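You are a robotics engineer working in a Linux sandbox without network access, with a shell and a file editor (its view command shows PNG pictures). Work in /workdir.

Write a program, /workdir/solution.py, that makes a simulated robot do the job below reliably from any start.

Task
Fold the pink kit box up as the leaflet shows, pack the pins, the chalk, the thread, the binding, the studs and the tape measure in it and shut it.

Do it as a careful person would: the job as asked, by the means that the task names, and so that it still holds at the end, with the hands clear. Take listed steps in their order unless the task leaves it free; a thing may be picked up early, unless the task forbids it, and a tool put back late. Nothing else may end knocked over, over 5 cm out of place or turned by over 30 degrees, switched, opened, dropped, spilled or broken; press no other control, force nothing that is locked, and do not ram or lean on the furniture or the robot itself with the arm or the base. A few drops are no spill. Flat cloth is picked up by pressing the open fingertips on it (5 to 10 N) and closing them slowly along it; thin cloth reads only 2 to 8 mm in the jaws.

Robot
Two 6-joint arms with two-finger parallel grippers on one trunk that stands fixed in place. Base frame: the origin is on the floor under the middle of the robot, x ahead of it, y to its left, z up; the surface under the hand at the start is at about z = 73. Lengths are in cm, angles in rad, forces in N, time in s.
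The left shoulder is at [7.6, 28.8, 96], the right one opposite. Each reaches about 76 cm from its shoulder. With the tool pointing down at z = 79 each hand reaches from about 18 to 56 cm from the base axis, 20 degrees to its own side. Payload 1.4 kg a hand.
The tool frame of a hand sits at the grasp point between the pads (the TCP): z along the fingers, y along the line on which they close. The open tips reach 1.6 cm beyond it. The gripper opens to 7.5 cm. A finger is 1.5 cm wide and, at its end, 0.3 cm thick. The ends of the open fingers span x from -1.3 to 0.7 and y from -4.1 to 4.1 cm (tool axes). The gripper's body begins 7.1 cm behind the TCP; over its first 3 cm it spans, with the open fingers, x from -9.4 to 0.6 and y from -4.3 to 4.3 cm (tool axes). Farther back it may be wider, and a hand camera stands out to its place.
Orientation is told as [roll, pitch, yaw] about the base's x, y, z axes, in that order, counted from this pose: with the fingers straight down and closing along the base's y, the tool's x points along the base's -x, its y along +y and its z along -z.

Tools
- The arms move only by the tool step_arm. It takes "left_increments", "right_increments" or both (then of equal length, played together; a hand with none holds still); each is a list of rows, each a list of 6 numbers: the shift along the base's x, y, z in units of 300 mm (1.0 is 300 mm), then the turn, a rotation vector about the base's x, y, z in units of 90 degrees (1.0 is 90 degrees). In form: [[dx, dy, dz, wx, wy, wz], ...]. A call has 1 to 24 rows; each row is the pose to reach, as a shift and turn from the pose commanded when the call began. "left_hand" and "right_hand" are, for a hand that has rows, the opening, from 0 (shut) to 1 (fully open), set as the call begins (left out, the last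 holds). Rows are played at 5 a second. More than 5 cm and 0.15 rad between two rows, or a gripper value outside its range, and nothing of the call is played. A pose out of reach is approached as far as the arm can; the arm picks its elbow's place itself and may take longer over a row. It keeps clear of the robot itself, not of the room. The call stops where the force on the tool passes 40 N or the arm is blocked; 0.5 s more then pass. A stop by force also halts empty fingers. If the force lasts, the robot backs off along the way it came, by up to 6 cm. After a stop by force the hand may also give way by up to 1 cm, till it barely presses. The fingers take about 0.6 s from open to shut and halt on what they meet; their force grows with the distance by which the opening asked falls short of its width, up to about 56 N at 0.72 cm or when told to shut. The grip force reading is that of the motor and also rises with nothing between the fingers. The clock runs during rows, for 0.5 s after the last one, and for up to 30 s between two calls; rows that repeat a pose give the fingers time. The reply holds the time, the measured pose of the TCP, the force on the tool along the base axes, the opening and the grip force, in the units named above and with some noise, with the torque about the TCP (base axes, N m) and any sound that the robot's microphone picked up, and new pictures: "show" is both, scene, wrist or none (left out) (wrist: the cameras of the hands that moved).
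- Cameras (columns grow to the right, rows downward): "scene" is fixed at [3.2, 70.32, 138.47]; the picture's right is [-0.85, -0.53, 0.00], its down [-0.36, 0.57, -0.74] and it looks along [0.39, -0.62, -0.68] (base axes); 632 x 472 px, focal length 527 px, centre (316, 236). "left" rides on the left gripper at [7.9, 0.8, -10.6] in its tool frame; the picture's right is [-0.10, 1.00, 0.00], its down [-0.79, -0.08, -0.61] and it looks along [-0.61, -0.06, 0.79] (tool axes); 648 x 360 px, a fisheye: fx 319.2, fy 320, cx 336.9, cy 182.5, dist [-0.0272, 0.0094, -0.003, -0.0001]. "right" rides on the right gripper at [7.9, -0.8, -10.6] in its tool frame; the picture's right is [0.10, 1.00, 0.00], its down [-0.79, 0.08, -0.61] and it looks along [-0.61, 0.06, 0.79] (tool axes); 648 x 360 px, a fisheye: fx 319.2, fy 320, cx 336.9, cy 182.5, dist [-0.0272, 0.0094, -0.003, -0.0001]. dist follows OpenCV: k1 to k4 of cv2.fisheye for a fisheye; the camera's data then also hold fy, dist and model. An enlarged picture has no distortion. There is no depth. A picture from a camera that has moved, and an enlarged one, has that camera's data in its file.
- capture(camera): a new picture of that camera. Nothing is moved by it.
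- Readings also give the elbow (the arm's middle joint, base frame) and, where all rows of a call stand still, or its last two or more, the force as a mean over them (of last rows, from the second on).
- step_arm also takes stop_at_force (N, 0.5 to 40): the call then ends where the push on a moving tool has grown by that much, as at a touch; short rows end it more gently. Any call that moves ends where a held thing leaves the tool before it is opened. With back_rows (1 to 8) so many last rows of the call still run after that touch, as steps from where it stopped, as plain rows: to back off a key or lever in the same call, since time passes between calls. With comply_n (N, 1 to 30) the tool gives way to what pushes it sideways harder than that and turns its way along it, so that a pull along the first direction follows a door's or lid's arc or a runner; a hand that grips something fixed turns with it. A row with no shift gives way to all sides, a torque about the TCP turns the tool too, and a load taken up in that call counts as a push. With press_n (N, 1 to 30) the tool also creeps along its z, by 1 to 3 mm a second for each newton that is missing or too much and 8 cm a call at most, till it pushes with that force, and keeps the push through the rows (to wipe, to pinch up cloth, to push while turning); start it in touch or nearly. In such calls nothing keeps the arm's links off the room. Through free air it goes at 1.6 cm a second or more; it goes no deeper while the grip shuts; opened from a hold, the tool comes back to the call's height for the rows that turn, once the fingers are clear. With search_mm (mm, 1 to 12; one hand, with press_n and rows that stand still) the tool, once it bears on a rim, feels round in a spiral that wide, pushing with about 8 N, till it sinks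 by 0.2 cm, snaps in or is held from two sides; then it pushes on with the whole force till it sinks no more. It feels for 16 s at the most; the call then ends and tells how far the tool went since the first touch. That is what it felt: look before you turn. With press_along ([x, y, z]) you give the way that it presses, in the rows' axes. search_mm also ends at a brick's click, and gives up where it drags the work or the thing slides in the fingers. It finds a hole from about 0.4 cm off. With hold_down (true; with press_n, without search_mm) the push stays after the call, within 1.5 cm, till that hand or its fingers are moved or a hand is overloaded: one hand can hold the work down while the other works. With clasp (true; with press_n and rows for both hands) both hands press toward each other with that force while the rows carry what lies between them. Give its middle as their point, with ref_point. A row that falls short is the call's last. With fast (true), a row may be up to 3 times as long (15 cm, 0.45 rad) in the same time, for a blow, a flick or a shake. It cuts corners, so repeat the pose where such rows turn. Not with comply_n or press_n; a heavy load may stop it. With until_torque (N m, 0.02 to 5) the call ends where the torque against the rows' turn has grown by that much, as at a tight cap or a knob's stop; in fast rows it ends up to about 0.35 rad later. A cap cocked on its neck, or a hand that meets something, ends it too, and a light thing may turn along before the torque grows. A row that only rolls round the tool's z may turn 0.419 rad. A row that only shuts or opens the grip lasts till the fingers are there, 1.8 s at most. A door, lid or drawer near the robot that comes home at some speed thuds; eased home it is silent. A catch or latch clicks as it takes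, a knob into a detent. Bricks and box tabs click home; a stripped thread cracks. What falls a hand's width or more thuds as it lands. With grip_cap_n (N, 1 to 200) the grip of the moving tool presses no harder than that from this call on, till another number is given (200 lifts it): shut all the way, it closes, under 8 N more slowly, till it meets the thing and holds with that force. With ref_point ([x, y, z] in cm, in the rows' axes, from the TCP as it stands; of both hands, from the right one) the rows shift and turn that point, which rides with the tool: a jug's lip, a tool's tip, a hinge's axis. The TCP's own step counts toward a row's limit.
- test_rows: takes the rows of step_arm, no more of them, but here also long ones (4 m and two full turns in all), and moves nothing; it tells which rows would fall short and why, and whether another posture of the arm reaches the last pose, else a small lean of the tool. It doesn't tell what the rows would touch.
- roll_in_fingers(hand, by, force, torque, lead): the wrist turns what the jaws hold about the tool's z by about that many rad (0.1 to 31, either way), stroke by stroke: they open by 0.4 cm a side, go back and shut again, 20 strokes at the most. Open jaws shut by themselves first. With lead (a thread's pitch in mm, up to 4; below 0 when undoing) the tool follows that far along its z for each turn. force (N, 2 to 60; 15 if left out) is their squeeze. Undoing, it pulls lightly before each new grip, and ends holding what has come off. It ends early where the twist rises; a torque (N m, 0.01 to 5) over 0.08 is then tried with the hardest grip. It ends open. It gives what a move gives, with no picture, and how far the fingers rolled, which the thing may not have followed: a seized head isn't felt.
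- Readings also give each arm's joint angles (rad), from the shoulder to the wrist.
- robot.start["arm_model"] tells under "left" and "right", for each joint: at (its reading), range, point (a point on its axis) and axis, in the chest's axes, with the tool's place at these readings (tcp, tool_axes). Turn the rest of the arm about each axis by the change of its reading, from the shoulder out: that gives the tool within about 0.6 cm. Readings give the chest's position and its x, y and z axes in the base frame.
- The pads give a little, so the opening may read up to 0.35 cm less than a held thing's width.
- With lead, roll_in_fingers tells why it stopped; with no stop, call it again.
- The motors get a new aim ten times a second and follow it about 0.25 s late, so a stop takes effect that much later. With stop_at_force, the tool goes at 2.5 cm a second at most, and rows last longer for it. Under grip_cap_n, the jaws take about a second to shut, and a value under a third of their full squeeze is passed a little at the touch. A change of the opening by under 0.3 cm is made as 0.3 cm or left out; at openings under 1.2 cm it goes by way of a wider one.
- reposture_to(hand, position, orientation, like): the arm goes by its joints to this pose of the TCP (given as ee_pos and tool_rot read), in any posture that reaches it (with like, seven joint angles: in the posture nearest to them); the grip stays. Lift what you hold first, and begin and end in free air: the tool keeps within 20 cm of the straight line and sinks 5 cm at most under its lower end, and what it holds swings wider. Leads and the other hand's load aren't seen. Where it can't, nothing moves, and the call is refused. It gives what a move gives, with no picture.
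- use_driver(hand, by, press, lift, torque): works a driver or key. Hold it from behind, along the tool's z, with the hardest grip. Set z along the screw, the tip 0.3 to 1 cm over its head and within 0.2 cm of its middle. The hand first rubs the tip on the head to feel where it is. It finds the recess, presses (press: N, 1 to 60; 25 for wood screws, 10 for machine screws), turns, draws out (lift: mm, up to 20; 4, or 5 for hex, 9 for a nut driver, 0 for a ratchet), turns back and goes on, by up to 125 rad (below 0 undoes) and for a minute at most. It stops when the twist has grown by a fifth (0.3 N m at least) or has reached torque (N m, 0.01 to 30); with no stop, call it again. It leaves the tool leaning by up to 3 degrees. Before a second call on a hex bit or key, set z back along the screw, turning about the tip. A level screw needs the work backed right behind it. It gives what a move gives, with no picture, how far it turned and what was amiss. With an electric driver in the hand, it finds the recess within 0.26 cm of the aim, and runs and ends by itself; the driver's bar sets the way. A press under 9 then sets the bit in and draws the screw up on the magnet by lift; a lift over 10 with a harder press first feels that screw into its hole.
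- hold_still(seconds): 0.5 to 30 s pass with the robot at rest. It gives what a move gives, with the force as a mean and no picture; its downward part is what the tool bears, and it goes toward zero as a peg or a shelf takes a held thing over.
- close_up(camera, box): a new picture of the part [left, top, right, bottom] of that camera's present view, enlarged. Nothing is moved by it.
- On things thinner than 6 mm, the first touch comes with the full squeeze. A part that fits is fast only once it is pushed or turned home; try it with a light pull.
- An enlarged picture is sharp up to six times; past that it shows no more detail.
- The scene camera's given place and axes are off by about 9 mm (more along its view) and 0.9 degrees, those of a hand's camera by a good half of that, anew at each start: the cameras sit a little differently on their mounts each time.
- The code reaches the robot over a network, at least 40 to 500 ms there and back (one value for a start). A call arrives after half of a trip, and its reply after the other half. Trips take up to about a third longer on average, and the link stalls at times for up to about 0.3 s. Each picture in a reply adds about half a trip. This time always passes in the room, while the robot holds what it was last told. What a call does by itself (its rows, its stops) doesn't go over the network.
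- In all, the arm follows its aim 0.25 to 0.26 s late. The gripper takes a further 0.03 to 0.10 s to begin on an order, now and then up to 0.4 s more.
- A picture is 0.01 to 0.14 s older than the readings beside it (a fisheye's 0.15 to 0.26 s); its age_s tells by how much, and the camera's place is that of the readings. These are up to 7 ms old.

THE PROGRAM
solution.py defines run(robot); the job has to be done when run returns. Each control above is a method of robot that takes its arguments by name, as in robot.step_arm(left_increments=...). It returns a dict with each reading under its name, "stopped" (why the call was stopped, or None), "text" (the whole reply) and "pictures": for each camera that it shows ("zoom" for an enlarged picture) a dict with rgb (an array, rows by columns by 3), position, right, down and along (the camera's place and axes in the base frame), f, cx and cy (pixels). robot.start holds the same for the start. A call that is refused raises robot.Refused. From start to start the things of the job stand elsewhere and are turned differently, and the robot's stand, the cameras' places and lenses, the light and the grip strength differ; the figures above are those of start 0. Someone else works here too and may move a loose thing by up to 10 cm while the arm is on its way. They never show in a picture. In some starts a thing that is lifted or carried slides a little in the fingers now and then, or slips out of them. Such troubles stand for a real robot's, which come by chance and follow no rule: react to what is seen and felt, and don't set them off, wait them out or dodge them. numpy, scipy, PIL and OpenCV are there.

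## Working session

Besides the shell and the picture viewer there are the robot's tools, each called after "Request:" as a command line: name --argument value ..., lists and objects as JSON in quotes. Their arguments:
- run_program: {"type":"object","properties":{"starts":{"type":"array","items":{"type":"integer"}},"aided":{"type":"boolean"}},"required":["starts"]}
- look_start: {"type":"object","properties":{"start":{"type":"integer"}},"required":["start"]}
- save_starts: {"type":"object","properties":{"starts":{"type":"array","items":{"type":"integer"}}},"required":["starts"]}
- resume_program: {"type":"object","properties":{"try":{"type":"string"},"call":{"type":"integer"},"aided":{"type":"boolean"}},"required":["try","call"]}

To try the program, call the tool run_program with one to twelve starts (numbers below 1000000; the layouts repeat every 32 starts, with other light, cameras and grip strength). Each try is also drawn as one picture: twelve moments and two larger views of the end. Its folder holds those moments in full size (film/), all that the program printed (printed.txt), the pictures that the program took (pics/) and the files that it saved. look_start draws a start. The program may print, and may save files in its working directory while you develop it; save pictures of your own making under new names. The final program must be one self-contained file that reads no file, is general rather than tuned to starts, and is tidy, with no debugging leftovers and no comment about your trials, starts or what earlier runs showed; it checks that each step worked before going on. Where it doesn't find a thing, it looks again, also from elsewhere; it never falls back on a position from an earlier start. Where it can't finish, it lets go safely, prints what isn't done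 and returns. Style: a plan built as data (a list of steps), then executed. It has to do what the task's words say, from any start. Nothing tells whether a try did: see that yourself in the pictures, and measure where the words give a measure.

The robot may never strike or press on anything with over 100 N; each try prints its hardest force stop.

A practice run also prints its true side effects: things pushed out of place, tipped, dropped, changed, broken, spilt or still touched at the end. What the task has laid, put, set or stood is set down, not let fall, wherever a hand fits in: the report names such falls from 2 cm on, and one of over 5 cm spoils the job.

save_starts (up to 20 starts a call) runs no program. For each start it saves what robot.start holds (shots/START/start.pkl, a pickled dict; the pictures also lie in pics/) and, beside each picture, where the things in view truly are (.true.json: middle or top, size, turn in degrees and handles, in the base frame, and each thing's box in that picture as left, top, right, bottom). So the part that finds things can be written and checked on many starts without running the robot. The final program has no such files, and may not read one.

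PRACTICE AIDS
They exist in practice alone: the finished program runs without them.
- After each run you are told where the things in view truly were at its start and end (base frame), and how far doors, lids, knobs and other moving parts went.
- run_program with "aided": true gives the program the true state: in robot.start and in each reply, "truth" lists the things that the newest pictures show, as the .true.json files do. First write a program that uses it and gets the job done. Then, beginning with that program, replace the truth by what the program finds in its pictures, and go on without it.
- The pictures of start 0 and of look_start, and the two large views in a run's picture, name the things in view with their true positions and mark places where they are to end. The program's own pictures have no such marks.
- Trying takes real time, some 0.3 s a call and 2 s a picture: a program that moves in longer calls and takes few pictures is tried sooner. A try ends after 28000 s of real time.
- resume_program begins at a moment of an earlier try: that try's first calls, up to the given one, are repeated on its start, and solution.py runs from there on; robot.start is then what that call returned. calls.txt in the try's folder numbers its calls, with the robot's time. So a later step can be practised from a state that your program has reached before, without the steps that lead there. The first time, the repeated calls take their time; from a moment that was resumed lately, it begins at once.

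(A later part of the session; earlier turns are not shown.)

```bash
cd /workdir; cat dev/lib.py
```

```text
import numpy as np, cv2, pickle, re
from PIL import Image
from scipy.spatial.transform import Rotation as Rot
np.set_printoptions(precision=2,suppress=True,linewidth=200)
DOWN=np.diag([-1.,1.,-1.])
Z=np.array([0,0,1.])
def unit(v):
    v=np.asarray(v,float); return v/np.linalg.norm(v)
def rot(axis,deg): return Rot.from_rotvec(unit(axis)*np.radians(deg)).as_matrix()
def rv(R): return Rot.from_matrix(R).as_rotvec()
def frame(z,x):
    z=unit(z); x=np.asarray(x,float); x=unit(x-z*(x@z)); return np.stack([x,np.cross(z,x),z],1)
class Quit(Exception): pass
def run(robot):
    try: main(Rig(robot))
    except Quit: print('QUIT')
class Rig:
    def __init__(s,robot):
        s.r=robot; s.eye='left'; s.last=robot.start; s.cmd={}; s.truth={}; s.log=[]
        s.note(robot.start)
        if 'left_ee_pos' not in robot.start: s.note(robot.hold_still(seconds=.5))
        for h in('left','right'): s.cmd[h]=s.pose(h)
    def note(s,r):
        for t in r.get('truth',[]): s.truth[t['name'].replace('pink kit box ','')]=dict(t,at=r.get('time'))
        if 'left_ee_pos' in r: s.last=r
        return r
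    def pose(s,h):
        return np.array(s.last[h+'_ee_pos']),Rot.from_euler('xyz',s.last[h+'_tool_rot']).as_matrix()@DOWN
    def force(s,h): return np.array(s.last.get(h+'_mean force',s.last[h+'_wrist_force']))
    def move(s,left=None,right=None,step=4.0,turn=0.13,grips={},show='none',hold=0,**kw):
        ways={h:w for h,w in(('left',left),('right',right)) if w is not None}
        n=max(len(w) for w in ways.values()); s.eye=list(ways)[0]
        rows={h:[] for h in ways}; cur={h:s.cmd[h] for h in ways}
        for i in range(n):
            tg={h:w[min(i,len(w)-1)] for h,w in ways.items()}
            k=max(max(np.linalg.norm(tg[h][0]-cur[h][0])/step,np.linalg.norm(rv(tg[h][1]@cur[h][1].T))/turn) for h in ways)
            k=max(1,int(np.ceil(k)))
            for h in ways:
                w=rv(tg[h][1]@cur[h][1].T)
                for j in range(1,k+1): rows[h].append((cur[h][0]+(tg[h][0]-cur[h][0])*j/k,Rot.from_rotvec(w*j/k).as_matrix()@cur[h][1]))
            cur=tg
        for h in ways: rows[h]+=[rows[h][-1]]*hold
        N=len(next(iter(rows.values())))
        for h in ways:
            m=[min(margin(h,*x),clear(h,*x)+.2) for x in rows[h]]
            if min(m)<0.0: print('LIMIT',h,rows[h][int(np.argmin(m))][0],ik(h,*rows[h][int(np.argmin(m))]),clear(h,*rows[h][int(np.argmin(m))])); raise Quit
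        for a in range(0,N,24):
            args=dict(kw)
            for h in ways:
                p0,R0=s.cmd[h]
                args[h+'_increments']=[[float(v) for v in np.r_[(p-p0)/30,rv(R@R0.T)/(np.pi/2)]] for p,R in rows[h][a:a+24]]
                if h in grips: args[h+'_hand']=grips[h]
            r=s.note(s.r.step_arm(show=show if a+24>=N else 'none',**args))
            if r['stopped']:
                print('STOP',r['stopped'])
                old=dict(s.cmd)
                for h in('left','right'): s.cmd[h]=s.pose(h)
                if 'held thing' not in r['stopped']: raise Quit
                for h in old:
                    if h not in ways: s.move(**{h:[old[h]]},step=1.5)
                i=a+int(re.search(r'row (\d+)',r['stopped']).group(1))-1
                return s.move(**{h:rows[h][i:] for h in ways},step=step,turn=turn,show=show,**kw)
            for h in ways: s.cmd[h]=rows[h][a:a+24][-1]
            s.log.append((dict(s.cmd),{k:v for k,v in r.items() if k not in("pictures","text")},dict(s.truth))); pickle.dump(s.log,open('log.pkl','wb'))
            if 'short' in r['text']: print([l for l in r['text'].split('\n') if 'short' in l]); raise Quit
            for l in r['text'].split('\n'):
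                if 'sound' in l or 'click' in l: print('   >>',l)
        return r
    def go(s,h,p=None,R=None,grip=None,**kw):
        p=s.cmd[h][0] if p is None else np.array(p,float); R=s.cmd[h][1] if R is None else R
        return s.move(**{h:[(p,R)]},grips={} if grip is None else {h:grip},**kw)
    def zoom(s,P,size,name=None,cam='scene'):
        p=s.r.capture(camera='scene')['pictures']['scene']
        q=np.array(P)-p['position']; d=q@p['along']
        u=p['cx']+p['f']*q@p['right']/d; v=p['cy']+p['f']*q@p['down']/d
        w=min(315,p['f']*size/2/d); hh=min(235,w*.75)
        u=np.clip(u,w,632-w); v=np.clip(v,hh,472-hh)
        r=s.note(s.r.close_up(camera='scene',box=[int(u-w),int(v-hh),int(u+w),int(v+hh)]))
        z=r['pictures']['zoom']
        if name: Image.fromarray(z['rgb']).save(name+'.png')
        return z
    def angles(s):
        return ' '.join(f"{''.join(w[0] for w in k.split())}={t['now']:.0f}" for k,t in s.truth.items() if 'now' in t and abs(t['now'])>0.5 and (not hasattr(s,'only') or any(o in k for o in s.only)))
    def box(s):
        b=s.truth['pink kit box']; return np.array(b['centre']),rot(Z,b['yaw'])
    def say(s,tag,h):
        b=s.truth.get('pink kit box',{})
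        print(f"{s.last['time']:.1f}",tag,h[0],'p',s.pose(h)[0],'cmd-p',s.cmd[h][0]-s.pose(h)[0],'F',s.force(h),'w',s.last[h+'_grip_width'],'|',b.get('centre'),b.get('yaw'),b.get('tilt'),s.angles())
LIM=np.array([[-2.58,3.02],[-1.536,2.059],[0.035,3.054],[-1.536,1.536],[0.035,3.107],[-2.059,2.059]])
def ik(h,p,R):
    sg=1 if h=='left' else -1
    W=p-16.65*R[:,2]-4.35*R[:,0]-[6,30*sg,96]
    a=np.arctan2(W[1],W[0]); e=np.array([np.cos(a),np.sin(a),0]); n=np.cross(Z,e)
    z=R[:,2]; u=unit(z-n*(z@n)); q=W-7.4*u; r,zz=q@e-2.0,q[2]; D=np.hypot(r,zz)
    L1,L2=26.4,25.22
    if D>L1+L2-.01 or D<3: return np.full(6,9.)+D-L1-L2
    up=np.arctan2(zz,r)+np.arccos((L1*L1+D*D-L2*L2)/(2*L1*D))
    fo=np.arctan2(zz-L1*np.sin(up),r-L1*np.cos(up)); pu=np.arctan2(u[2],u@e)
    if pu>1.6: pu-=2*np.pi
    x0=np.cross(n,u); y0=np.cross(z,x0)
    return np.array([-sg*a,np.pi/2-up,0.24+up-fo,fo-pu-0.24,np.pi/2+sg*np.arcsin(z@n),-sg*np.arctan2(R[:,0]@y0,R[:,0]@x0)])
def margin(h,p,R):
    q=ik(h,np.asarray(p,float),R); return np.minimum(q-LIM[:,0],LIM[:,1]-q).min()
def wz(g,h,name,box=(150,40,510,240)):
    r=g.note(g.r.close_up(camera=h,box=list(box))); Image.fromarray(r['pictures']['zoom']['rgb']).save(name+'.png')
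def chain(h,q):
    sg=1 if h=='left' else -1
    a=-sg*q[0]; e=np.array([np.cos(a),np.sin(a),0]); n=np.cross(Z,e)
    d=lambda t:e*np.cos(t)+Z*np.sin(t)
    up=np.pi/2-q[1]; fo=up+.24-q[2]; pu=fo-.24-q[3]; b=sg*(q[4]-np.pi/2); r=-sg*q[5]
    P1=np.array([6,30*sg,96.]); P2=P1+2*e; P3=P2+26.4*d(up); P4=P3+25.22*d(fo); u=d(pu); P5=P4+7.4*u
    z=u*np.cos(b)+n*np.sin(b); x0=np.cross(n,u); y0=np.cross(z,x0); x=x0*np.cos(r)+y0*np.sin(r)
    R=np.stack([x,np.cross(z,x),z],1); p=P5+16.65*z+4.35*x
    return p,R,np.array([P1,P2,P3,P4,P5,P5]),np.array([-sg*Z,n,n,n,-sg*x0,-sg*z])
def jac(h,q,at=None):
    p,R,P,A=chain(h,q); p=p if at is None else at
    return np.vstack([np.cross(A,(p-P)/100).T,A.T])
KP=np.array([80,80,80,10,10,10.])
def lean(h,p,R,at,F):
    q=ik(h,p,R)
    if q[0]>8: return p,R
    d=jac(h,q,at)[:3].T@np.array(F,float)/KP; off=np.linalg.norm(chain(h,q+d)[0]-p)
    return chain(h,q+d*min(1,8.3/max(off,1e-6)))[:2]
def upd(g): g.note(g.r.capture(camera=g.eye))
class Crease:
    def __init__(s,h,o,out,side=1,psi=0):
        s.h,s.o,s.out,s.side,s.psi=h,np.array(o,float),unit(out),side,psi
    def R0(s,t):
        t=np.radians(t); return frame(-Z*np.cos(t)-s.out*np.sin(t),s.side*np.cross(Z,s.out))
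    def tip(s,u,v,t,off=0,F=0,H=0,share=0):
        R=s.R0(t)@rot([0,1,0],s.psi); at=s.o+s.out*u+Z*v; y=R[:,1]*np.sign(R[:,1]@s.out)
        return lean(s.h,at-y*off-1.6*R[:,2],R,at-2*share*y*off,-F*Z-H*s.out)
    def grip(s,a,r,F=0):
        R0=s.R0(90-a); R=R0@rot([0,1,0],s.psi); o=s.o+.15*Z
        return lean(s.h,o-r*R0[:,2]-1.6*R[:,2],R,o,-F*Z)
def hinge(g,h,xy,out,test,psis=(0,),off=0):
    c,B=g.box(); c[2]=73.0; best=None
    for psi in psis:
        for side in(1,-1):
            k=Crease(h,c+B@[*xy,0]+off*side*np.cross(Z,B@[*out,0]),B@[*out,0],side,psi); m=min(ease(h,*p) for p in test(k))
            if best is None or m>best[0]: best=m,k
        if best[0]>.08: break
    print('margin',round(best[0],2),best[1].side,best[1].psi); return best[1]
def span(L,d,th,t):
    th,t=np.radians([th,t]); return d*np.cos(t)+L*np.cos(th-t)+.15*np.sin(th-t)
def stick(L,d,h,t):
    t=np.radians(t); return np.degrees(t+np.arcsin(np.clip((h+d*np.sin(t))/L,-1,1)))
def tell(g,k,tag,look=True):
    if look: upd(g)
    p,R=g.pose(k.h); w=g.last[k.h+'_grip_width']; y=R[:,1]*np.sign(R[:,1]@k.out); a=p+1.6*R[:,2]-y*w/2-k.o; b=g.truth['pink kit box']
    print(g.last['time'],tag,f'u={a@k.out:.2f} v={a[2]:.2f} t={np.degrees(np.arcsin(y[2])):.0f} w={w} G={g.last[k.h+"_grasp_force"]} Fo={g.force(k.h)@k.out:.1f} Fz={g.force(k.h)[2]:.1f}','|',b['centre'][:2],b['yaw'],g.angles())
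def pinch(g,h,xy,out,L,rest=0,d=1.2,top=42,F=20,cap=8,H=3,off=0):
    k=hinge(g,h,xy,out,lambda k:[k.tip(-d,.3,-t,-3,f) for t in(0,top) for f in(0,F)],off=off)
    w1=span(L,d,rest,0); w=min(7.5,w1+1.3); u=w1-d+.8-w; hh=L*np.sin(np.radians(rest))
    fly(g,h,k.tip(u,9,2.5,-w/2),w/7.5)
    g.move(**{h:[k.tip(u,1.2,2.5,-w/2)]})
    g.move(**{h:[k.tip(u,.3,2.5,-w/2),k.tip(u,.3,2.5,-w/2,8,share=.5)]},step=.5,hold=1)
    g.move(**{h:[k.tip(-d,.3,2.5,-w1/2,8,share=.5)]},hold=2,grips={h:(w1-.05)/7.5},grip_cap_n=20)
    g.move(**{h:[k.tip(-d,.3,2.5,-w1/2,F,H,share=.4)]},step=.8)
    g.move(**{h:[k.tip(-d,.3,2.5,-w1/2,F,H,share=.4)]},hold=2,grips={h:(w1-2.5)/7.5},grip_cap_n=cap); tell(g,k,'squeeze')
    g.move(**{h:[k.tip(-d,.3,-t,-span(L,d,stick(L,d,hh,t),t)/2,F,H) for t in np.linspace(0,top,8)]},hold=1); tell(g,k,'rolled')
    g.move(**{h:[k.tip(-d,.3,-top,-3.4,F*.6)]},hold=1,grips={h:6.8/7.5})
    g.move(**{h:[k.tip(-d,.3,-top,-3.4),k.tip(-d-1.5,2,-top,-3.4),k.tip(0,8,0)]},step=2); tell(g,k,'let')
def grab(g,h,xy,out,L,rest,to,t0=40,w=2.8,off=0):
    k=hinge(g,h,xy,out,lambda k:[k.tip(L+1.5,3,t0,w/2)]+[k.grip(a,2.6,f) for a in(90-t0,90,to) for f in(0,5)],(0,10,-10,20,-20,30,-30),off)
    ue,ve=L*np.cos(np.radians(rest)),L*np.sin(np.radians(rest)); vo=max(.45+.75*abs(np.sin(np.radians(k.psi))),ve-2.2*np.cos(np.radians(t0))); uo=ue-(ve-vo)*np.tan(np.radians(t0))+.15
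    k.r=L-(ve-vo)/np.cos(np.radians(t0))-.3
    fly(g,h,k.tip(ue+1.8,8,0,w/2),w/7.5); g.move(**{h:[k.tip(ue+1.8,4,t0,w/2)]})
    g.move(**{h:[k.tip(ue+1.8,vo+.8,t0,w/2)]})
    g.move(**{h:[k.tip(ue+1.2,vo,t0,w/2),k.tip(uo,vo,t0,w/2)]},step=.7,hold=1); tell(g,k,'under')
    g.move(**{h:[k.tip(uo,vo,t0,.7)]},grips={h:1.4/7.5},grip_cap_n=40,hold=1); tell(g,k,'near')
    g.move(**{h:[k.tip(uo,vo+.3,t0,.15)]},grips={h:0},hold=4); tell(g,k,'grip')
    g.move(**{h:[k.grip(90-t0,k.r,4)]},step=.6,hold=1); tell(g,k,'align')
    if to>90-t0: g.move(**{h:[k.grip(a,k.r,5) for a in np.linspace(90-t0,to,14)]},hold=1); tell(g,k,'over')
    return k
def drop(g,k,to,back=90,L=4.82):
    h=k.h
    g.move(**{h:[k.grip(a,k.r,3) for a in np.linspace(to,back,7)]},hold=1)
    g.move(**{h:[k.grip(back,k.r)]},grips={h:.4},hold=2)
    g.move(**{h:[k.grip(back,L+3)]}); tell(g,k,'clear')
def carry(g,k,to,c1,yaw1,back=90):
    h=k.h
    g.move(**{h:[k.grip(a,k.r,3) for a in np.linspace(to,back,7)]},hold=1); upd(g)
    c,B=g.box(); c[2]=73; y0=g.truth['pink kit box']['yaw']; o=B.T@(k.o-c); out=B.T@k.out; ways=[]
    for s in np.linspace(0,1,8)[1:]:
        Bs=rot(Z,y0+s*(yaw1-y0)); k.o=c+s*(np.r_[c1,73]-c)+Bs@o; k.out=Bs@out; ways.append(k.grip(back,k.r+.15))
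    g.move(**{h:ways},step=2,hold=1); drop(g,k,back,back)
def hold(g,h,at,R,F=18):
    p=at-1.6*R[:,2]
    g.move(**{h:[(p+[0,0,8],R)]},grips={h:0}); g.move(**{h:[(p+[0,0,1.2],R)]})
    g.move(**{h:[(p,R),lean(h,p,R,at,[0,0,-F])]},step=.5,hold=1)
def now(g,name): return g.truth[name]['now']
def flap(g,h,xy,out,L,name,to,need=20,d=1.2,off=0):
    rest=0
    for i in range(3):
        pinch(g,h,xy,out,L,rest,d,off=off); rest=sum(now(g,n) for n in name.split('+'))
        if rest>=need: break
    return grab(g,h,xy,out,L,rest,to,off=off*.6)
def dwell(g,s): g.note(g.r.hold_still(seconds=s))
def state(g,tag,*hs):
    upd(g); b=g.truth['pink kit box']; print(g.last['time'],tag,*[f'{h[0]}F{g.force(h)} w={g.last[h+"_grip_width"]}' for h in hs],b['centre'],b['yaw'],b['tilt'],g.angles())
def leaning(az,tilt,roll):
    e=rot(Z,az)@[1,0,0]; z=-Z*np.cos(np.radians(tilt))+e*np.sin(np.radians(tilt)); return frame(z,-e)@rot(Z,roll)
def holder(g,h,xy,az,tilt,roll,F=22):
    c,B=g.box(); c[2]=73.3; at=c+B@[*xy,0]; R=leaning(az,tilt,roll); p=at-1.6*R[:,2]
    fly(g,h,(p+[0,0,9],R),0); g.move(**{h:[(p+[0,0,1.4],R)]})
    g.move(**{h:[(p+[0,0,.2],R),lean(h,p,R,at,[0,0,-F])]},step=.6,hold=1); g.held=h,p,R,at
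def unhold(g,park=None):
    h,p,R,at=g.held; g.move(**{h:[(p,R),(p+[0,0,9],R)]},step=2)
    if park is not None: g.go(h,park,DOWN)
def ear(g,h,sx,sy,side,to=145,r=3.2,depth=2.6,wait=10):
    c,B=g.box(); c[2]=73.15; a=np.radians(side)
    up=B@[sx*np.cos(a),0,np.sin(a)]; inn=B@[-sx*np.sin(a),0,np.cos(a)]; fw=B@[0,sy,0]; o=c+B@[sx*10.65,sy*7.82,0]
    def P(psi,s,z=0):
        d=fw*np.cos(np.radians(psi))+inn*np.sin(np.radians(psi)); return o+d*r+up*(4.64-depth+1.6+z),frame(-up,s*d)
    m,s=max((min(ease(h,*P(x,s)) for x in(0,35,70,105,to)),s) for s in(1,-1)); print('margin',m)
    fly(g,h,P(0,s,5),.4); g.move(**{h:[P(0,s)]},step=1.5)
    g.move(**{h:[P(0,s)]},grips={h:0},grip_cap_n=25,hold=4); state(g,'grip',h)
    g.move(**{h:[P(x,s) for x in np.linspace(0,to,20)]},hold=1); dwell(g,wait); state(g,'over',h)
    g.move(**{h:[P(x,s) for x in np.linspace(to,.56*to,9)]},hold=1)
    g.move(**{h:[P(.56*to,s)]},grips={h:.3},hold=2); g.move(**{h:[P(.56*to,s,6)]}); state(g,'clear',h)
_S=np.array([(0,4,.4,1.6),(-1,4,-3,2.5),(-.8,4.7,-5.9,2.8),(-4.6,4.4,-4.8,2.7),(-7.9,4.95,-6.65,2.5)])
SPH=np.r_[_S,_S*[1,-1,1,1],[(-4.35,0,-9,4.5),(-4.35,0,-13,3.3),(-4.35,0,-16.65,3.4),(8.6,.8,-12.4,2.2),(4.8,0,-12.4,1.7),(1,0,-13,1.8)]]
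def balls(h,p,R): return p+(SPH[:,:3]*[1,1 if h=='left' else -1,1])@R.T
def clear(h,p,R):
    Q=balls(h,p,R); q=np.abs(Q-[0,0,82.8])-[15.4,43,3]; d=np.linalg.norm(np.maximum(q,0),axis=-1)+np.minimum(q.max(-1),0)
    q=np.stack([np.hypot(Q[:,0]-7,abs(Q[:,1])-30)-5.8,np.abs(Q[:,2]-96)-10],-1); d2=np.linalg.norm(np.maximum(q,0),axis=-1)+np.minimum(q.max(-1),0)
    return (np.minimum(d,d2)-SPH[:,3]).min()
def ease(h,p,R): return min(margin(h,p,R),clear(h,p,R)/10-.03)
def fly(g,h,pose,grip=None,floor=79.5):
    q0,q1=ik(h,*g.cmd[h]),ik(h,*pose)
    def line(a,b): n=int(abs(b-a).max()/.1)+1; return [chain(h,a+(b-a)*s)[:2] for s in np.linspace(0,1,n+1)[1:]]
    def high(q,r,z):
        sg=1 if h=='left' else -1; e=rot(Z,-sg*np.degrees(q[0]))@[1,0,0]; v=ik(h,np.array([6,30*sg,z])+e*r,frame(-Z,-e)); v[5]=q[5]; return v
    low=lambda w:(balls(h,*w)[:,2]-SPH[:,3]).min(); floor=min(floor,low(g.cmd[h]),low(pose))-.3; need=min(2,clear(h,*g.cmd[h]),clear(h,*pose))-.2
    for via in[[]]+[[high((q0+q1)/2,r,z)] for r,z in((30,88),(30,94))]+[[high(q0,r,z),high(q1,r,z)] for r,z in((30,88),(30,94),(26,98))]:
        qs=[q0]+via+[q1]; way=sum((line(a,b) for a,b in zip(qs,qs[1:])),[])
        if all(clear(h,*w)>need and low(w)>floor for w in way): break
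    else: print('NO WAY',h); raise Quit
    g.move(**{h:way},grips={} if grip is None else {h:grip})
def wake(g,cmd=None):
    for c in('left','right','scene'): g.note(g.r.capture(camera=c))
    g.note(g.r.hold_still(seconds=.5))
    for h in('left','right'): g.cmd[h]=g.pose(h) if cmd is None else (np.array(cmd[h][0]),np.array(cmd[h][1]))
    print('wake',[g.cmd[h][0]-g.pose(h)[0] for h in g.cmd])
def e2(a): a=np.radians(a); return np.array([np.cos(a),np.sin(a)])
def at2(k,uv,t,off=0,F=(0,0)):
    R=k.R0(t)@rot([0,1,0],k.psi); at=k.o+k.out*uv[0]+Z*uv[1]; y=R[:,1]*np.sign(R[:,1]@k.out)
    return lean(k.h,at-y*off-1.6*R[:,2],R,at,k.out*F[0]+Z*F[1])
def raise_front(g,k):
    h=k.h; k.o=k.o-k.out*5.48
    def W(phi,a,f): return at2(k,np.array([0,.15])+4.82*e2(phi)+.66*e2((phi+a)/2)+k.r*e2(a),90-a,0,f*e2(phi+90))
    g.move(**{h:[W(phi,a,f) for phi,a,f in zip(np.linspace(0,90,12),np.linspace(50,100,12),[0,3]+[5]*10)]},hold=2); state(g,'raised',h); dwell(g,8); state(g,'held',h)
    g.move(**{h:[W(phi,a,f) for phi,a,f in zip(np.linspace(90,52,6),np.linspace(100,72,6),np.linspace(5,0,6))]},hold=1)
    g.move(**{h:[W(52,72,0)]},grips={h:.4},hold=2); p,R=g.cmd[h]; g.go(h,p-5*R[:,2]); state(g,'let',h)
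def roll_over(g,k):
    h=k.h; w=3.9; k.psi=0
    g.move(**{h:[at2(k,(7.5,13),0,-w/2),at2(k,(7.5,7.2),0,-w/2)]},grips={h:w/7.5})
    g.move(**{h:[at2(k,(4.5,7.4),0,-w/2),at2(k,(2,8),0,-w/2,(-2,0)),at2(k,(0,8),0,-w/2,(-3,0)),at2(k,(-1.2,7.6),0,-w/2,(-4,-2))]},step=1,hold=1); tell(g,k,'push')
    g.move(**{h:[at2(k,(-2.1,6.5),0,-w/2,(-2,-5)),at2(k,(-2.3,5),0,-w/2,(0,-6))]},step=.8,hold=1); tell(g,k,'flat')
    for u,v,w in((-2.3,3.8,3.4),(-1.9,3,2.7),(-1.3,2.2,1.9),(-.8,2,0)):
        g.move(**{h:[at2(k,(u,v),0,-max(w,1)/2,(0,-6 if w else -3))]},grips={h:w/7.5},grip_cap_n=200,step=.4,hold=2 if w else 6); tell(g,k,'close')
    def P(v,b,F=0):
        R=k.R0(0)@rot([0,1,0],b); p=k.o-.33*k.out+Z*v-1.6*R[:,2]
        return lean(h,p,R,p-9.4*R[:,0]-6.6*R[:,2],-F*Z)
    g.move(**{h:[P(2.8,0)]},grips={h:0},grip_cap_n=12,hold=3); tell(g,k,'eased')
    g.move(**{h:[P(2.8,24)]},hold=1); tell(g,k,'pitched')
    for F,cap in((20,12),(28,8),(31,8),(31,5),(31,14),(31,8)):
        g.move(**{h:[P(1.5,24,F)]},grips={h:0},grip_cap_n=cap,hold=12,step=.5); tell(g,k,'press%d %d'%(F,cap))
    g.move(**{h:[P(2.5,24)]},hold=1); tell(g,k,'up')
    g.move(**{h:[P(2.5,24)]},grips={h:.4},hold=2); tell(g,k,'open')
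    g.move(**{h:[P(7,24)]}); tell(g,k,'done')
# ---- box model
PANELS={'floor':(None,None,None,(-10.65,10.65,-8.16,8.16)),
 'front wall':('floor',(0,-8.16),(0,-1),(-10.8,10.8,-12.98,-8.16)),
 'wall top':('front wall',(0,-12.98),(0,-1),(-10.3,10.3,-13.64,-12.98)),
 'inner wall':('wall top',(0,-13.64),(0,-1),(-10.2,10.2,-18.26,-13.64)),
 'back wall':('floor',(0,8.16),(0,1),(-10.68,10.68,8.16,12.98)),
 'lid':('back wall',(0,12.98),(0,1),(-10.2,10.2,12.98,28.22)),
 'lid flap':('lid',(0,28.22),(0,1),(-9.4,9.4,28.22,32.14))}
for _s,_n in((-1,'left'),(1,'right')):
    PANELS[_n+' side']=('floor',(_s*10.65,0),(_s,0),(*sorted((_s*10.65,_s*15.47)),-7.85,7.85))
    PANELS[_n+' front ear']=(_n+' side',(_s*13,-7.82),(0,-1),(*sorted((_s*10.93,_s*15.29)),-13.8,-7.82))
    PANELS[_n+' back ear']=(_n+' side',(_s*13,7.82),(0,1),(*sorted((_s*10.93,_s*15.29)),7.82,13.33))
    PANELS[_n+' lid wing']=('lid',(_s*10.2,20.5),(_s,0),(*sorted((_s*10.2,_s*14.22)),14.5,27.5))
def placed(ang,c=(0,0,73.15),B=np.eye(3)):
    T={}
    for n,(par,o,out,_) in PANELS.items():
        if par is None: T[n]=B,np.array(c,float); continue
        R,t=T[par]; H=rot(np.cross([*out,0],Z),ang.get(n,0)); o=np.array([*o,0.]); T[n]=R@H,t+R@(o-H@o)
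    return T
def gap(P,T,skip=()):
    best=np.full(P.shape[:-1],99.)
    for n,(R,t) in T.items():
        if n in skip: continue
        x0,x1,y0,y1=PANELS[n][3]; q=np.abs((P-t)@R-[(x0+x1)/2,(y0+y1)/2,0])-[(x1-x0)/2,(y1-y0)/2,.15]
        best=np.minimum(best,np.linalg.norm(np.maximum(q,0),axis=-1))
    return best
def hull(h,w,above=2.5):
    P=[]
    for u in(1,2,3,4,5,5.8,6.65,7.8):
        if u<above: continue
        x=np.interp(u,(0,1.05,3.25,5.2,6.2,6.65),(-.65,-1.35,-3.35,-5.35,-7.35,-9.4))
        P+=[(a,s*(w/2+y),1.6-u,0) for a in np.linspace(x,.6,int((.6-x)/1.6)+2) for s in(1,-1) for y in(0,.25+.344*min(u,6.7))]
    P+=[(a,b,1.6-u,0) for a in np.linspace(-9.4,.6,7) for b in np.linspace(-4.4,4.4,5) for u in(8.4,10.3)]
    P+=[(-4.4,0,1.6-u,3) for u in(13,16,19,22)]+[(a,.4 if h=='left' else -.4,-12.2,.7) for a in(0,1.5,3,4.5,6)]+[(8.3,.8 if h=='left' else -.8,-12,2)]
    return np.array(P)
def room(h,pose,w,T,skip=(),above=2.5):
    H=hull(h,w,above); P=pose[0]+H[:,:3]@pose[1].T
    return (np.minimum(gap(P,T,skip),P[:,2]-73)-H[:,3]).min()
def model(g,**over):
    c,B=g.box(); c[2]=73.15; a={n:g.truth[n]['now'] for n in PANELS if n in g.truth and 'now' in g.truth[n]}; a.update({k.replace('_',' '):v for k,v in over.items()})
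    return placed(a,c,B)
def apart(a,b):
    def S(h,pose,w):
        H=hull(h,w); q=ik(h,*pose); J=chain(h,q)[2]
        L=np.r_[np.linspace(J[2],J[3],7),np.linspace(J[3],J[4],3)]
        return np.r_[pose[0]+H[::2,:3]@pose[1].T,L],np.r_[H[::2,3],np.full(len(L),4.)]
    (P,r),(Q,s)=S(*a),S(*b); return (np.linalg.norm(P[:,None]-Q,axis=-1)-r[:,None]-s).min()
def hold_at(g,h,xy,F=15,others=(),w=0):
    c,B=g.box(); c[2]=73.3; at=c+B@[*xy,0]; T=model(g); opts=[]; o='left' if h=='right' else 'right'
    for az in range(0,360,15):
        for tilt in(15,25,35,45):
            for roll in range(-180,180,30):
                R=leaning(az,tilt,roll); p=at-1.6*R[:,2]; m=min(ease(h,p,R),ease(h,p+9*Z,R))
                if m>.1: opts.append((m,az,tilt,roll,p,R))
    best=None
    for m,az,tilt,roll,p,R in opts:
        sc=min(m*5,1.5)
        if best and sc<=best[0]: continue
        sc=min(sc,room(h,(p,R),w,T)*1.3)
        if best and sc<=best[0]: continue
        sc=min([sc]+[apart((h,(p,R),w),(o,x,4))/4 for x in others])-tilt/300
        if best is None or sc>best[0]: best=sc,az,tilt,roll,p,R
    print('holder',np.round(best[:4],2)); p,R=best[4:]
    fly(g,h,(p+9*Z,R),w/7.5,82); g.move(**{h:[(p+1.4*Z,R)]})
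    g.move(**{h:[(p+.2*Z,R),lean(h,p,R,at,[0,0,-F])]},step=.6,hold=1); g.held=h,p,R,at
def ear(g,h,sx,sy,side,to=155,r=4.3,depth=2.2,wait=15):
    c,B=g.box(); c[2]=73.15; a=np.radians(side)
    up=B@[sx*np.cos(a),0,np.sin(a)]; inn=B@[-sx*np.sin(a),0,np.cos(a)]; fw=B@[0,sy,0]; o=c+B@[sx*10.65,sy*7.82,0]
    def P(psi,s,z=0):
        d=fw*np.cos(np.radians(psi))+inn*np.sin(np.radians(psi)); return o+d*r+up*(4.64-depth+1.6+z),frame(-up,s*d)
    m,s=max((min(ease(h,*P(x,s)) for x in(0,35,70,105,to)),s) for s in(1,-1)); print('margin',round(m,2),'side',s)
    if s>0: to=min(to,148); r=4.7
    fly(g,h,P(0,s,5),.4); g.move(**{h:[P(0,s)]},step=1.5)
    g.move(**{h:[P(0,s)]},grips={h:0},grip_cap_n=25,hold=4); state(g,'grip',h)
    g.move(**{h:[P(x,s) for x in np.linspace(0,to,20)]},hold=1); dwell(g,wait); state(g,'over',h)
    g.move(**{h:[P(x,s) for x in np.linspace(to,.58*to,9)]},hold=1)
    g.move(**{h:[P(.58*to,s)]},grips={h:.3},hold=2); g.move(**{h:[P(.58*to,s,6)]}); state(g,'clear',h)
def slide(g,h,xy,out,c1,yaw1,a=90,r=2.4):
    upd(g); c,B=g.box(); c[2]=73; y0=g.truth['pink kit box']['yaw']; y0+=360*round((yaw1-y0)/360)
    def way(k):
        W=[]
        for s in np.linspace(0,1,12):
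            Bs=rot(Z,y0+s*(yaw1-y0)); W.append(Crease(h,c+s*(np.r_[c1,73]-c)+Bs@[*xy,0],Bs@[*out,0],k.side,k.psi).grip(a,r))
        return W
    k=hinge(g,h,xy,out,way,(0,10,-10,20,-20,30,-30)); W=way(k)
    fly(g,h,(W[0][0]+5*Z,W[0][1]),.45); g.move(**{h:[W[0]]},step=1.5); g.move(**{h:[W[0]]},grips={h:0},grip_cap_n=40,hold=4)
    g.move(**{h:W},step=2,hold=2); g.move(**{h:[W[-1]]},grips={h:.4},hold=2); g.move(**{h:[(W[-1][0]+6*Z,W[-1][1])]}); state(g,'slid',h)
```

```bash
cd /workdir; for f in e14 e17 e19 e20 e21 res dry tile vis r3; do echo "## $f"; cat dev/$f.py; done; cat dev/go.sh dev/mk.sh; head -c 300 solution.py; tail -15 solution.py
```

```text
## e14
def main(g):
    g.go('right',[25,-38,100.],DOWN)
    k=flap(g,'left',(-10.65,0),(-1,0),4.82,'left side',146); dwell(g,25); carry(g,k,146,(40,16),-115,85)
    k=flap(g,'left',(10.65,0),(1,0),4.82,'right side',146); dwell(g,25); carry(g,k,146,(38,27),-175,85)
    holder(g,'right',(0,18),60,25,0)
    ear(g,'left',1,-1,now(g,'right side')); ear(g,'left',-1,-1,now(g,'left side'))
    unhold(g); g.zoom([38,30,75],45,'z0')
## e17
# 101 200.9 s capture
# log time 200.8
CMD= {'left': ([26.0541, 26.337, 82.5099], [[-0.070755, 0.992404, 0.100639], [0.982379, 0.086824, -0.165507], [-0.172987, 0.087156, -0.98106]]), 'right': ([25.0, -38.0, 100.0], [[-1.0, -0.0, 0.0], [0.0, 1.0, 0.0], [0.0, 0.0, -1.0]])}
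def main(g):
    wake(g,CMD); g.truth['left side']=dict(now=80)
    hold_at(g,'right',(0,13),16,[(np.array([29,31,77.]),DOWN),(np.array([46,32,77.]),DOWN)])
    ear(g,'left',1,-1,86); ear(g,'left',-1,-1,80)
    unhold(g); print('EARS DONE',g.last['time'])
    k=flap(g,'left',(0,-13.64),(0,-1),4.62,'inner wall+wall top',50,d=.4,off=3.6); print('GRABBED',g.last['time'])
    o=k.o-k.out*5.48; hold_at(g,'right',(0,4.5),18,[(o+[0,0,8],k.R0(-10)),(o-k.out*1.7+[0,0,3],k.R0(0))]); print('HELD',g.last['time'])
    raise_front(g,k); roll_over(g,k); unhold(g)
## e19
# 169 349.0 s capture
# log time 348.9
CMD= {'left': ([34.2924, 42.784, 75.3046], [[-0.990686, -0.094091, 0.098429], [-0.134455, 0.790216, -0.597897], [-0.021524, -0.605562, -0.795507]]), 'right': ([38.4189, 13.7495, 83.8455], [[-0.836516, 0.482963, 0.258819], [0.5, 0.866025, 0.0], [-0.224144, 0.12941, -0.965926]])}
TRUTH= {'pink kit box': {'centre': [39.2, 25.3, 73.1], 'yaw': -171.0, 'tilt': 0}, 'pins': {'centre': [40.3, -15.1, 74.8], 'yaw': -32.0, 'tilt': 0}, 'inside': {'yaw': -171.0}, 'chalk': {'centre': [42.8, -28.0, 74.7], 'yaw': -42.0, 'tilt': 0}, 'thread': {'centre': [29.7, -29.7, 74.8], 'yaw': -28.0, 'tilt': 0}, 'binding': {'centre': [37.5, -35.3, 74.8], 'yaw': -39.0, 'tilt': 0}, 'studs': {'centre': [48.1, -20.7, 74.8], 'yaw': -36.0, 'tilt': 0}, 'tape measure': {'centre': [35.2, -22.5, 74.8], 'yaw': -36.0, 'tilt': 0}, 'right side': {'centre': [26.9, 25.8, 75.6], 'now': 86.4}, 'right front ear': {'centre': [30.2, 31.7, 75.7], 'now': 90.1}, 'right back ear': {'centre': [29.9, 13.1, 75.5], 'now': -7.9}, 'front wall': {'centre': [37.5, 35.7, 73.1], 'now': -0.0}, 'back wall': {'centre': [41.0, 14.9, 73.2], 'now': -0.0}, 'wall top': {'centre': [37.1, 38.4, 73.2], 'now': 6.7}, 'inner wall': {'centre': [36.7, 40.4, 74.9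], 'now': 38.4}, 'right lid wing': {'centre': [27.4, 4.9, 73.2], 'now': 0.1}, 'left side': {'centre': [48.8, 27.7, 75.6], 'now': 78.4}, 'lid': {'centre': [42.6, 5.0, 73.1], 'now': 0.0}, 'left back ear': {'centre': [51.5, 17.3, 75.5], 'now': -5.5}, 'left lid wing': {'centre': [51.4, 6.8, 73.2], 'now': 0.2}, 'left front ear': {'centre': [45.8, 34.4, 75.8], 'now': 88.0}}
def main(g):
    g.truth={**TRUTH,**g.truth}; wake(g,CMD)
    c,B=g.box(); c[2]=73; out=B@[0,-1,0]; k=Crease('left',c+B@[0,-13.64,0]+2.16*np.cross(Z,out),out,1,0)
    p,R=g.pose('left'); k.r=np.linalg.norm(p+1.6*R[:,2]-k.o); print('r',k.r)
    o=k.o-k.out*5.48; hold_at(g,'right',(0,4.5),18,[(o+[0,0,8],k.R0(-10)),(o-k.out*1.7+[0,0,3],k.R0(0))]); state(g,'HELD','right')
    raise_front(g,k); roll_over(g,k); unhold(g)
## e20
def main(g):
    begin(g); g.only=('wall','side')
    c,B=g.box(); c[2]=73; out=B@[0,-1,0]; k=Crease('left',c+B@[0,-8.16,0]+5*np.cross(Z,out),out,1,0)
    roll_over(g,k)
    p,R=g.pose('right'); g.held='right',p,R,p; unhold(g); state(g,'end')
## e21
def main(g):
    begin(g); g.only=('back ear','lid','back wall')
    hold_at(g,'right',(0,26),12,[(np.array([33,16,77.]),DOWN),(np.array([46,18,77.]),DOWN)])
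    ear(g,'left',1,1,89,r=4.0); ear(g,'left',-1,1,89,r=4.0)
    unhold(g); fly(g,'right',(np.array([28,-30,92.]),DOWN))
    slide(g,'left',(10.65,3),(1,0),(56,27),-265,89)
    for s,n in((-1,'left'),(1,'right')):
        k=flap(g,'left',(s*10.2,22),(s,0),4.0,n+' lid wing',157,d=1.0); dwell(g,20); state(g,'dwelt'); drop(g,k,157,92,4.0)
## res
# usage: res.py RUN CALL -> prints python snippet with the commanded poses and last truth at that call
import sys,glob,pickle,re,numpy as np
d=glob.glob('/workdir/runs/'+sys.argv[1]+'*')[0]; n=int(sys.argv[2])
L=open(d+'/calls.txt').read().split('\n'); l=[x for x in L if re.match(r'\s*%d\b'%n,x)][0]; print('#',l[:100])
t=float(re.search(r'([\d.]+) s',l).group(1)) if re.search(r'([\d.]+) s',l) else None
log=pickle.load(open(d+'/log.pkl','rb')); e=[x for x in log if x[1]['time']<=t+.11][-1]
print('# log time',e[1]['time']); print('CMD=',{h:(np.round(p,4).tolist(),np.round(R,6).tolist()) for h,(p,R) in e[0].items()})
if len(e)>2: print('TRUTH=',{k:{a:b for a,b in v.items() if a in('centre','yaw','tilt','now')} for k,v in e[2].items() if 'goal' not in k})
## dry
# kinematic dry run of solution.py: dry.py RUN CALL  (truth frozen at that moment)
import sys,glob,pickle,re,time,os,numpy as np
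ns={}; exec(open('/workdir/solution.py').read(),ns); Rot=ns['Rot']; DOWN=ns['DOWN']; os.chdir('/tmp')
d=glob.glob('/workdir/runs/'+sys.argv[1]+'*')[0]; n=int(sys.argv[2])
l=[x for x in open(d+'/calls.txt') if re.match(r'\s*%d\b'%n,x)][0]; t=float(re.search(r'([\d.]+) s',l).group(1))
log=pickle.load(open(d+'/log.pkl','rb')); e=[x for x in log if x[1]['time']<=t+.11][-1]
class Fake:
    Refused=Exception
    def __init__(s): s.cmd={h:e[0][h] for h in('left','right')}; s.start=s.rep(); s.start['truth']=[dict(v,name=k) for k,v in e[2].items()] if len(e)>2 else eval(sys.argv[3])
    def rep(s):
        r=dict(e[1]); r.update(text='',stopped=None,pictures={c:dict(rgb=np.zeros((9,9,3),'u1'),position=np.zeros(3),right=np.ones(3),down=np.ones(3),along=np.ones(3),f=1,cx=1,cy=1) for c in('scene','zoom')})
        for h,(p,R) in s.cmd.items(): r[h+'_ee_pos']=p; r[h+'_tool_rot']=Rot.from_matrix(R@DOWN).as_euler('xyz')
        return r
    def step_arm(s,**k):
        for h in s.cmd:
            if h+'_increments' in k: v=np.array(k[h+'_increments'][-1]); p,R=s.cmd[h]; s.cmd[h]=p+30*v[:3],Rot.from_rotvec(v[3:]*np.pi/2).as_matrix()@R
        return s.rep()
    def __getattr__(s,n): return lambda **k:s.rep()
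t0=time.time(); ns['run'](Fake()); print('cpu',round(time.time()-t0,1))
## tile
import sys,glob
from PIL import Image,ImageDraw
d=sorted(glob.glob('/workdir/runs/*'))[-1] if len(sys.argv)<2 or sys.argv[1]=='-' else glob.glob('/workdir/runs/'+sys.argv[1]+'*')[0]
pat=sys.argv[2] if len(sys.argv)>2 else 'z*.png'
cols=int(sys.argv[3]) if len(sys.argv)>3 else 3
w=int(sys.argv[4]) if len(sys.argv)>4 else 500
fs=sorted(glob.glob(d+'/'+pat))
if len(sys.argv)>5: fs=eval('fs['+sys.argv[5]+']')
ims=[Image.open(f) for f in fs]
ims=[i.resize((w,int(i.height*w/i.width))) for i in ims]
h=max(i.height for i in ims)
W=Image.new('RGB',(cols*w,h*((len(ims)+cols-1)//cols)))
for i,m in enumerate(ims):
    ImageDraw.Draw(m).text((3,3),fs[i].split('/')[-1][:-4],fill=(0,255,0))
    W.paste(m,((i%cols)*w,(i//cols)*h))
W.save('/tmp/a.png'); print(d,len(fs))
## vis
def project(cam,P):
    q=P-cam['position']; x,y,z=q@cam['right'],q@cam['down'],q@cam['along']
    if cam.get('model')=='fisheye':
        r=np.hypot(x,y)+1e-9; t=np.arctan2(r,z); k=cam['dist']; t2=t*t
        s=t*(1+t2*(k[0]+t2*(k[1]+t2*(k[2]+t2*k[3]))))/r
        s=np.where(t<1.15,s,1e3)
        return np.stack([cam['cx']+cam['f']*x*s,cam['cy']+cam['fy']*y*s],-1)
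    z=np.maximum(z,1e-3)
    return np.stack([cam['cx']+cam['f']*x/z,cam['cy']+cam['f']*y/z],-1)
HALF=[(0,-18.26),(4.1,-18.26),(4.28,-18.55),(7.48,-18.55),(7.66,-18.26),(10.15,-18.26),(10.35,-13.8),(14.35,-13.8),(15.29,-11.75),(15.29,-7.85),(15.47,-7.85),(15.47,7.85),(15.28,7.85),(15.28,11.35),(14.28,13.33),(10.95,13.33),(10.9,13.67),(11.79,14.12),(12.61,15.04),(13.41,16.27),(14.22,17.96),(14.22,25.95),(10.33,27.48),(10.27,28.22),(9.72,28.24),(8.58,32.14),(0,32.14)]
OUTLINE=np.array(HALF[1:-1]+[(-x,y) for x,y in HALF[-2:0:-1]])
def samples(poly,step=.5):
    P,N=[],[]
    for a,b in zip(poly,np.roll(poly,-1,0)):
        L=np.linalg.norm(b-a)
        if L<1.2: continue
        d=(b-a)/L
        for t in np.linspace(.3,L-.3,max(1,int(L/step))): P.append(a+d*t); N.append([d[1],-d[0]])
    return np.array(P),np.array(N)
def chroma(rgb):
    f=np.log(cv2.GaussianBlur(rgb.astype('f4'),(0,0),.7)+6)
    return f[...,0]-f[...,1],f[...,2]-f[...,1]
def moved(cam,x,about):
    R=Rot.from_rotvec(x[3:]).as_matrix(); c=dict(cam)
    c['position']=about+R@(cam['position']-about)+x[:3]
    for k in('right','down','along'): c[k]=R@cam[k]
    return c
## r3
from lib import *
exec(open('vis.py').read())
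import glob,sys
from scipy.optimize import least_squares
from scipy.ndimage import map_coordinates
def fit(cam,c,B,tcp,dbg=None):
    a,b=chroma(cam['rgb']); sc=b+0.6*a
    p,n=samples(OUTLINE); P=np.c_[p,np.full(len(p),.15)]@B.T+c; N=np.c_[n,np.zeros(len(p))]@B.T
    x=np.zeros(6)
    for W in(40,25,12,6,4,4):
        cm=moved(cam,x,tcp); u=project(cm,P); t=project(cm,P+.1*np.cross(Z,N))-u; nn=np.c_[t[:,1],-t[:,0]]; nn/=np.linalg.norm(nn,axis=1)[:,None]+1e-9
        nn*=np.sign(((project(cm,P+.1*N)-u)*nn).sum(1))[:,None]
        s=np.arange(-W-3,W+3.1,.5); Q=u[:,None]+nn[:,None]*s[None,:,None]
        f=lambda im:map_coordinates(im,[Q[...,1],Q[...,0]],order=1,cval=np.nan)
        S,A,Bb=f(sc),f(a),f(b)
        gr=S[:,3:-9]*0+S[:,4:-8]-S[:,8:-4]
        ok=(A[:,:-12]>.28)&(Bb[:,:-12]>-.15)&(Bb[:,12:]<-.22)
        gr=np.where(ok&np.isfinite(gr),gr,0); k=gr.argmax(1); good=gr.max(1)>.15
        m=Q[np.arange(len(k)),k+6]
        def res(x): return np.r_[((project(moved(cam,x,tcp),P[good])-m[good])*nn[good]).sum(1),x[:3]/3,x[3:]/.2]
        r=least_squares(res,x,loss='cauchy',f_scale=max(.5,W/8)); x=r.x
    if dbg is not None:
        im=cam['rgb'].copy()
        for q in project(moved(cam,x,tcp),P): cv2.circle(im,(int(q[0]),int(q[1])),1,(0,255,0),-1)
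        for q in project(cam,P): cv2.circle(im,(int(q[0]),int(q[1])),1,(0,0,255),-1)
        dbg.append(im)
    return x,good.sum(),np.median(abs(r.fun))
if __name__=='__main__':
    d=sorted(glob.glob('/workdir/runs/*'))[-1]
    out,c,B=pickle.load(open(d+'/ww.pkl','rb')); dbg=[]
    for r in out:
        tcp=np.array(r['left_ee_pos']); x,n,e=fit(r['pictures']['left'],c,B,tcp,dbg); print(tcp,'dp',x[:3],'dr',np.degrees(x[3:]),n,round(e,2))
    Image.fromarray(np.vstack([np.hstack(dbg[i:i+3]) for i in(0,3,6)])).resize((1458,810)).save('/tmp/a.png')
#!/bin/bash
# go.sh RUN CALL body.py : builds a resume experiment
cd /workdir; (python3 dev/res.py $1 $2; echo "def begin(g): g.truth={**TRUTH,**g.truth}; wake(g,CMD)"; cat dev/$3) > dev/_e.py; dev/mk.sh _e.py; python3 dev/dry.py $1 $2 | grep -i "limit\|quit\|error\|no way\|margin\|holder\|cpu" | cut -c1-200
#!/bin/bash
cd /workdir/dev; cat lib.py "$@" > ../solution.py
import numpy as np, cv2, pickle, re
from PIL import Image
from scipy.spatial.transform import Rotation as Rot
np.set_printoptions(precision=2,suppress=True,linewidth=200)
DOWN=np.diag([-1.,1.,-1.])
Z=np.array([0,0,1.])
def unit(v):
    v=np.asarray(v,float); return v/np.linalg.norm(v)
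def rot(axis,d    fly(g,h,(W[0][0]+5*Z,W[0][1]),.45); g.move(**{h:[W[0]]},step=1.5); g.move(**{h:[W[0]]},grips={h:0},grip_cap_n=40,hold=4)
    g.move(**{h:W},step=2,hold=2); g.move(**{h:[W[-1]]},grips={h:.4},hold=2); g.move(**{h:[(W[-1][0]+6*Z,W[-1][1])]}); state(g,'slid',h)
# 226 426.0 s capture
# log time 425.7
CMD= {'left': ([33.7572, 32.1558, 81.4617], [[-0.899667, -0.173648, -0.400557], [-0.158636, 0.984808, -0.070629], [0.406737, 0.0, -0.913545]]), 'right': ([39.69, 20.07, 83.94], [[-0.720771, 0.684821, 0.107287], [0.660776, 0.632039, 0.404847], [0.209438, 0.362694, -0.908069]])}
TRUTH= {'pink kit box': {'centre': [39.3, 25.2, 73.1], 'yaw': -170.0, 'tilt': 0}, 'pins': {'centre': [40.3, -15.1, 74.8], 'yaw': -32.0, 'tilt': 0}, 'inside': {'yaw': -170.0}, 'chalk': {'centre': [42.8, -28.0, 74.7], 'yaw': -42.0, 'tilt': 0}, 'thread': {'centre': [29.7, -29.7, 74.8], 'yaw': -28.0, 'tilt': 0}, 'binding': {'centre': [37.5, -35.3, 74.8], 'yaw': -39.0, 'tilt': 0}, 'studs': {'centre': [48.1, -20.7, 74.8], 'yaw': -36.0, 'tilt': 0}, 'tape measure': {'centre': [35.2, -22.5, 74.8], 'yaw': -36.0, 'tilt': 0}, 'right side': {'centre': [28.8, 23.4, 75.6], 'now': 88.8}, 'right front ear': {'centre': [30.3, 31.6, 75.6], 'now': 89.6}, 'right back ear': {'centre': [30.2, 13.0, 75.5], 'now': -7.8}, 'front wall': {'centre': [37.9, 33.3, 75.6], 'now': 89.5}, 'back wall': {'centre': [41.1, 14.8, 73.2], 'now': 0.0}, 'wall top': {'centre': [38.0, 33.0, 78.0], 'now': 79.3}, 'inner wall': {'centre': [38.1, 32.6, 75.7], 'now': 99.7}, 'right lid wing': {'centre': [27.4, 4.9, 73.2], 'now': 0.1}, 'left side': {'centre': [49.9, 27.0, 75.6], 'now': 88.8}, 'lid': {'centre': [42.6, 5.0, 73.1], 'now': 0.0}, 'left back ear': {'centre': [52.0, 16.7, 75.5], 'now': -5.5}, 'left lid wing': {'centre': [51.4, 6.8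, 73.2], 'now': 0.2}, 'left front ear': {'centre': [45.7, 34.3, 75.6], 'now': 89.6}}
def begin(g): g.truth={**TRUTH,**g.truth}; wake(g,CMD)
def main(g):
    begin(g); g.only=('back ear','lid','back wall')
    hold_at(g,'right',(0,26),12,[(np.array([33,16,77.]),DOWN),(np.array([46,18,77.]),DOWN)])
    ear(g,'left',1,1,89,r=4.0); ear(g,'left',-1,1,89,r=4.0)
    unhold(g); fly(g,'right',(np.array([28,-30,92.]),DOWN))
    slide(g,'left',(10.65,3),(1,0),(56,27),-265,89)
    for s,n in((-1,'left'),(1,'right')):
        k=flap(g,'left',(s*10.2,22),(s,0),4.0,n+' lid wing',157,d=1.0); dwell(g,20); state(g,'dwelt'); drop(g,k,157,92,4.0)
```

Request:
resume_program --try "043_start28" --call 226 --aided true

```text
start 28: the program ran to its end; ended at 441 s after 8 calls; force stops 0; side effects: kit box lid is still touched; picture: runs/044_start28/film.png
truly, at the start (base frame, cm): pink kit box middle [32.7, 8.0, 73.1], turned -87.0 degrees; pins middle [40.3, -15.1, 74.8], turned -32.0 degrees; pink kit box inside top [32.9, 8.1, 73.3], turned -87.0 degrees; chalk middle [42.8, -28.0, 74.7], turned -42.0 degrees; thread middle [29.7, -29.7, 74.8], turned -28.0 degrees; binding middle [37.5, -35.3, 74.8], turned -39.0 degrees; studs middle [48.1, -20.7, 74.8], turned -36.0 degrees; tape measure middle [35.2, -22.5, 74.8], turned -36.0 degrees; pink kit box front wall middle [22.2, 7.4, 73.1], turned to -0.0 degrees (shut 90.0, open 0.0); pink kit box right front ear middle [22.8, -5.6, 73.1], turned to -0.0 degrees (shut 90.0, open 0.0); small work board middle [38.9, -25.2, 73.4], turned -36.0 degrees; pink kit box right side middle [33.5, -5.0, 73.1], turned to 0.0 degrees (shut 90.0, open 0.0); pink kit box wall top middle [19.4, 7.3, 73.1], turned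 to -0.0 degrees (shut 90.0, open 0.0); pink kit box inner wall middle [16.7, 7.1, 73.1], turned to -0.0 degrees (shut 90.0, open 0.0); pink kit box back wall middle [43.3, 8.7, 73.1], turned to -0.0 degrees (shut 90.0, open 0.0); pink kit box right back ear middle [44.0, -4.4, 73.1], turned to 0.0 degrees (shut 90.0, open 0.0)
truly, at the end (base frame, cm): pink kit box middle [39.3, 25.2, 73.1], turned -170.0 degrees; pins middle [40.3, -15.1, 74.8], turned -32.0 degrees; pink kit box inside top [39.4, 25.1, 73.3], turned -170.0 degrees; chalk middle [42.8, -28.0, 74.7], turned -42.0 degrees; binding middle [37.5, -35.3, 74.8], turned -39.0 degrees; studs middle [48.1, -20.7, 74.8], turned -36.0 degrees; pink kit box lid flap middle [44.5, -4.6, 73.1], turned to 0.1 degrees (shut 90.0, open 0.0); pink kit box lid middle [42.8, 4.9, 73.1], turned to -0.0 degrees (shut 90.0, open 0.0); pink kit box right back ear middle [30.2, 13.0, 75.5], turned to -7.8 degrees (shut 90.0, open 0.0); pink kit box right side middle [28.8, 23.4, 75.6], turned to 88.8 degrees (shut 90.0, open 0.0); pink kit box back wall middle [41.1, 14.8, 73.1], turned to -0.0 degrees (shut 90.0, open 0.0); pink kit box right lid wing middle [31.0, 2.5, 73.2], turned to 0.1 degrees (shut 90.0, open 0.0); pink kit box left lid wing middle [54.8, 6.6, 73.2], turned to 0.2 degrees (shut 90.0, open 0.0); pink kit box wall top middle [38.0, 33.0, 78.0], turned to 79.3 degrees (shut 90.0, open 0.0); pink kit box inner wall middle [38.1, 32.6, 75.7], turned to 99.7 degrees (shut 90.0, open 0.0); pink kit box left back ear middle [51.9, 16.7, 75.5], turned to -5.4 degrees (shut 90.0, open 0.0)
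truly, parts that move: pink kit box front wall turns from 90 (shut) to 0 (open) degrees: -0 at the start, -0 to 90.6 on the way, 89.5 at the end; pink kit box right front ear turns from 90 (shut) to 0 (open) degrees: -0 at the start, -0 to 90.1 on the way, 89.6 at the end; pink kit box right side turns from 90 (shut) to 0 (open) degrees: 0 at the start, 0 to 88.8 on the way, 88.8 at the end; pink kit box wall top turns from 90 (shut) to 0 (open) degrees: -0 at the start, -1.5 to 80.7 on the way, 79.3 at the end; pink kit box inner wall turns from 90 (shut) to 0 (open) degrees: -0 at the start, -0 to 128.4 on the way, 99.7 at the end; pink kit box back wall turns from 90 (shut) to 0 (open) degrees: -0 at the start, -0 to 0.1 on the way, -0 at the end; pink kit box right back ear turns from 90 (shut) to 0 (open) degrees: 0 at the start, -7.8 to 0 on the way, -7.8 at the end; pink kit box left side turns from 90 (shut) to 0 (open) degrees: 85.7 at the start, 85.7 to 88.8 on the way, 88.8 at the end
wake [array([-0.04, -0.02,  0.16]), array([0.12, 0.13, 0.69])]
holder [ 1.45  0.   15.    0.  ]
margin 0.51 side -1
['left hand out of reach, approached as far as the arm can: row 16 (row 16: the arm would meet the other arm; short by 1.4 cm and 0.087 rad)']
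QUIT
```

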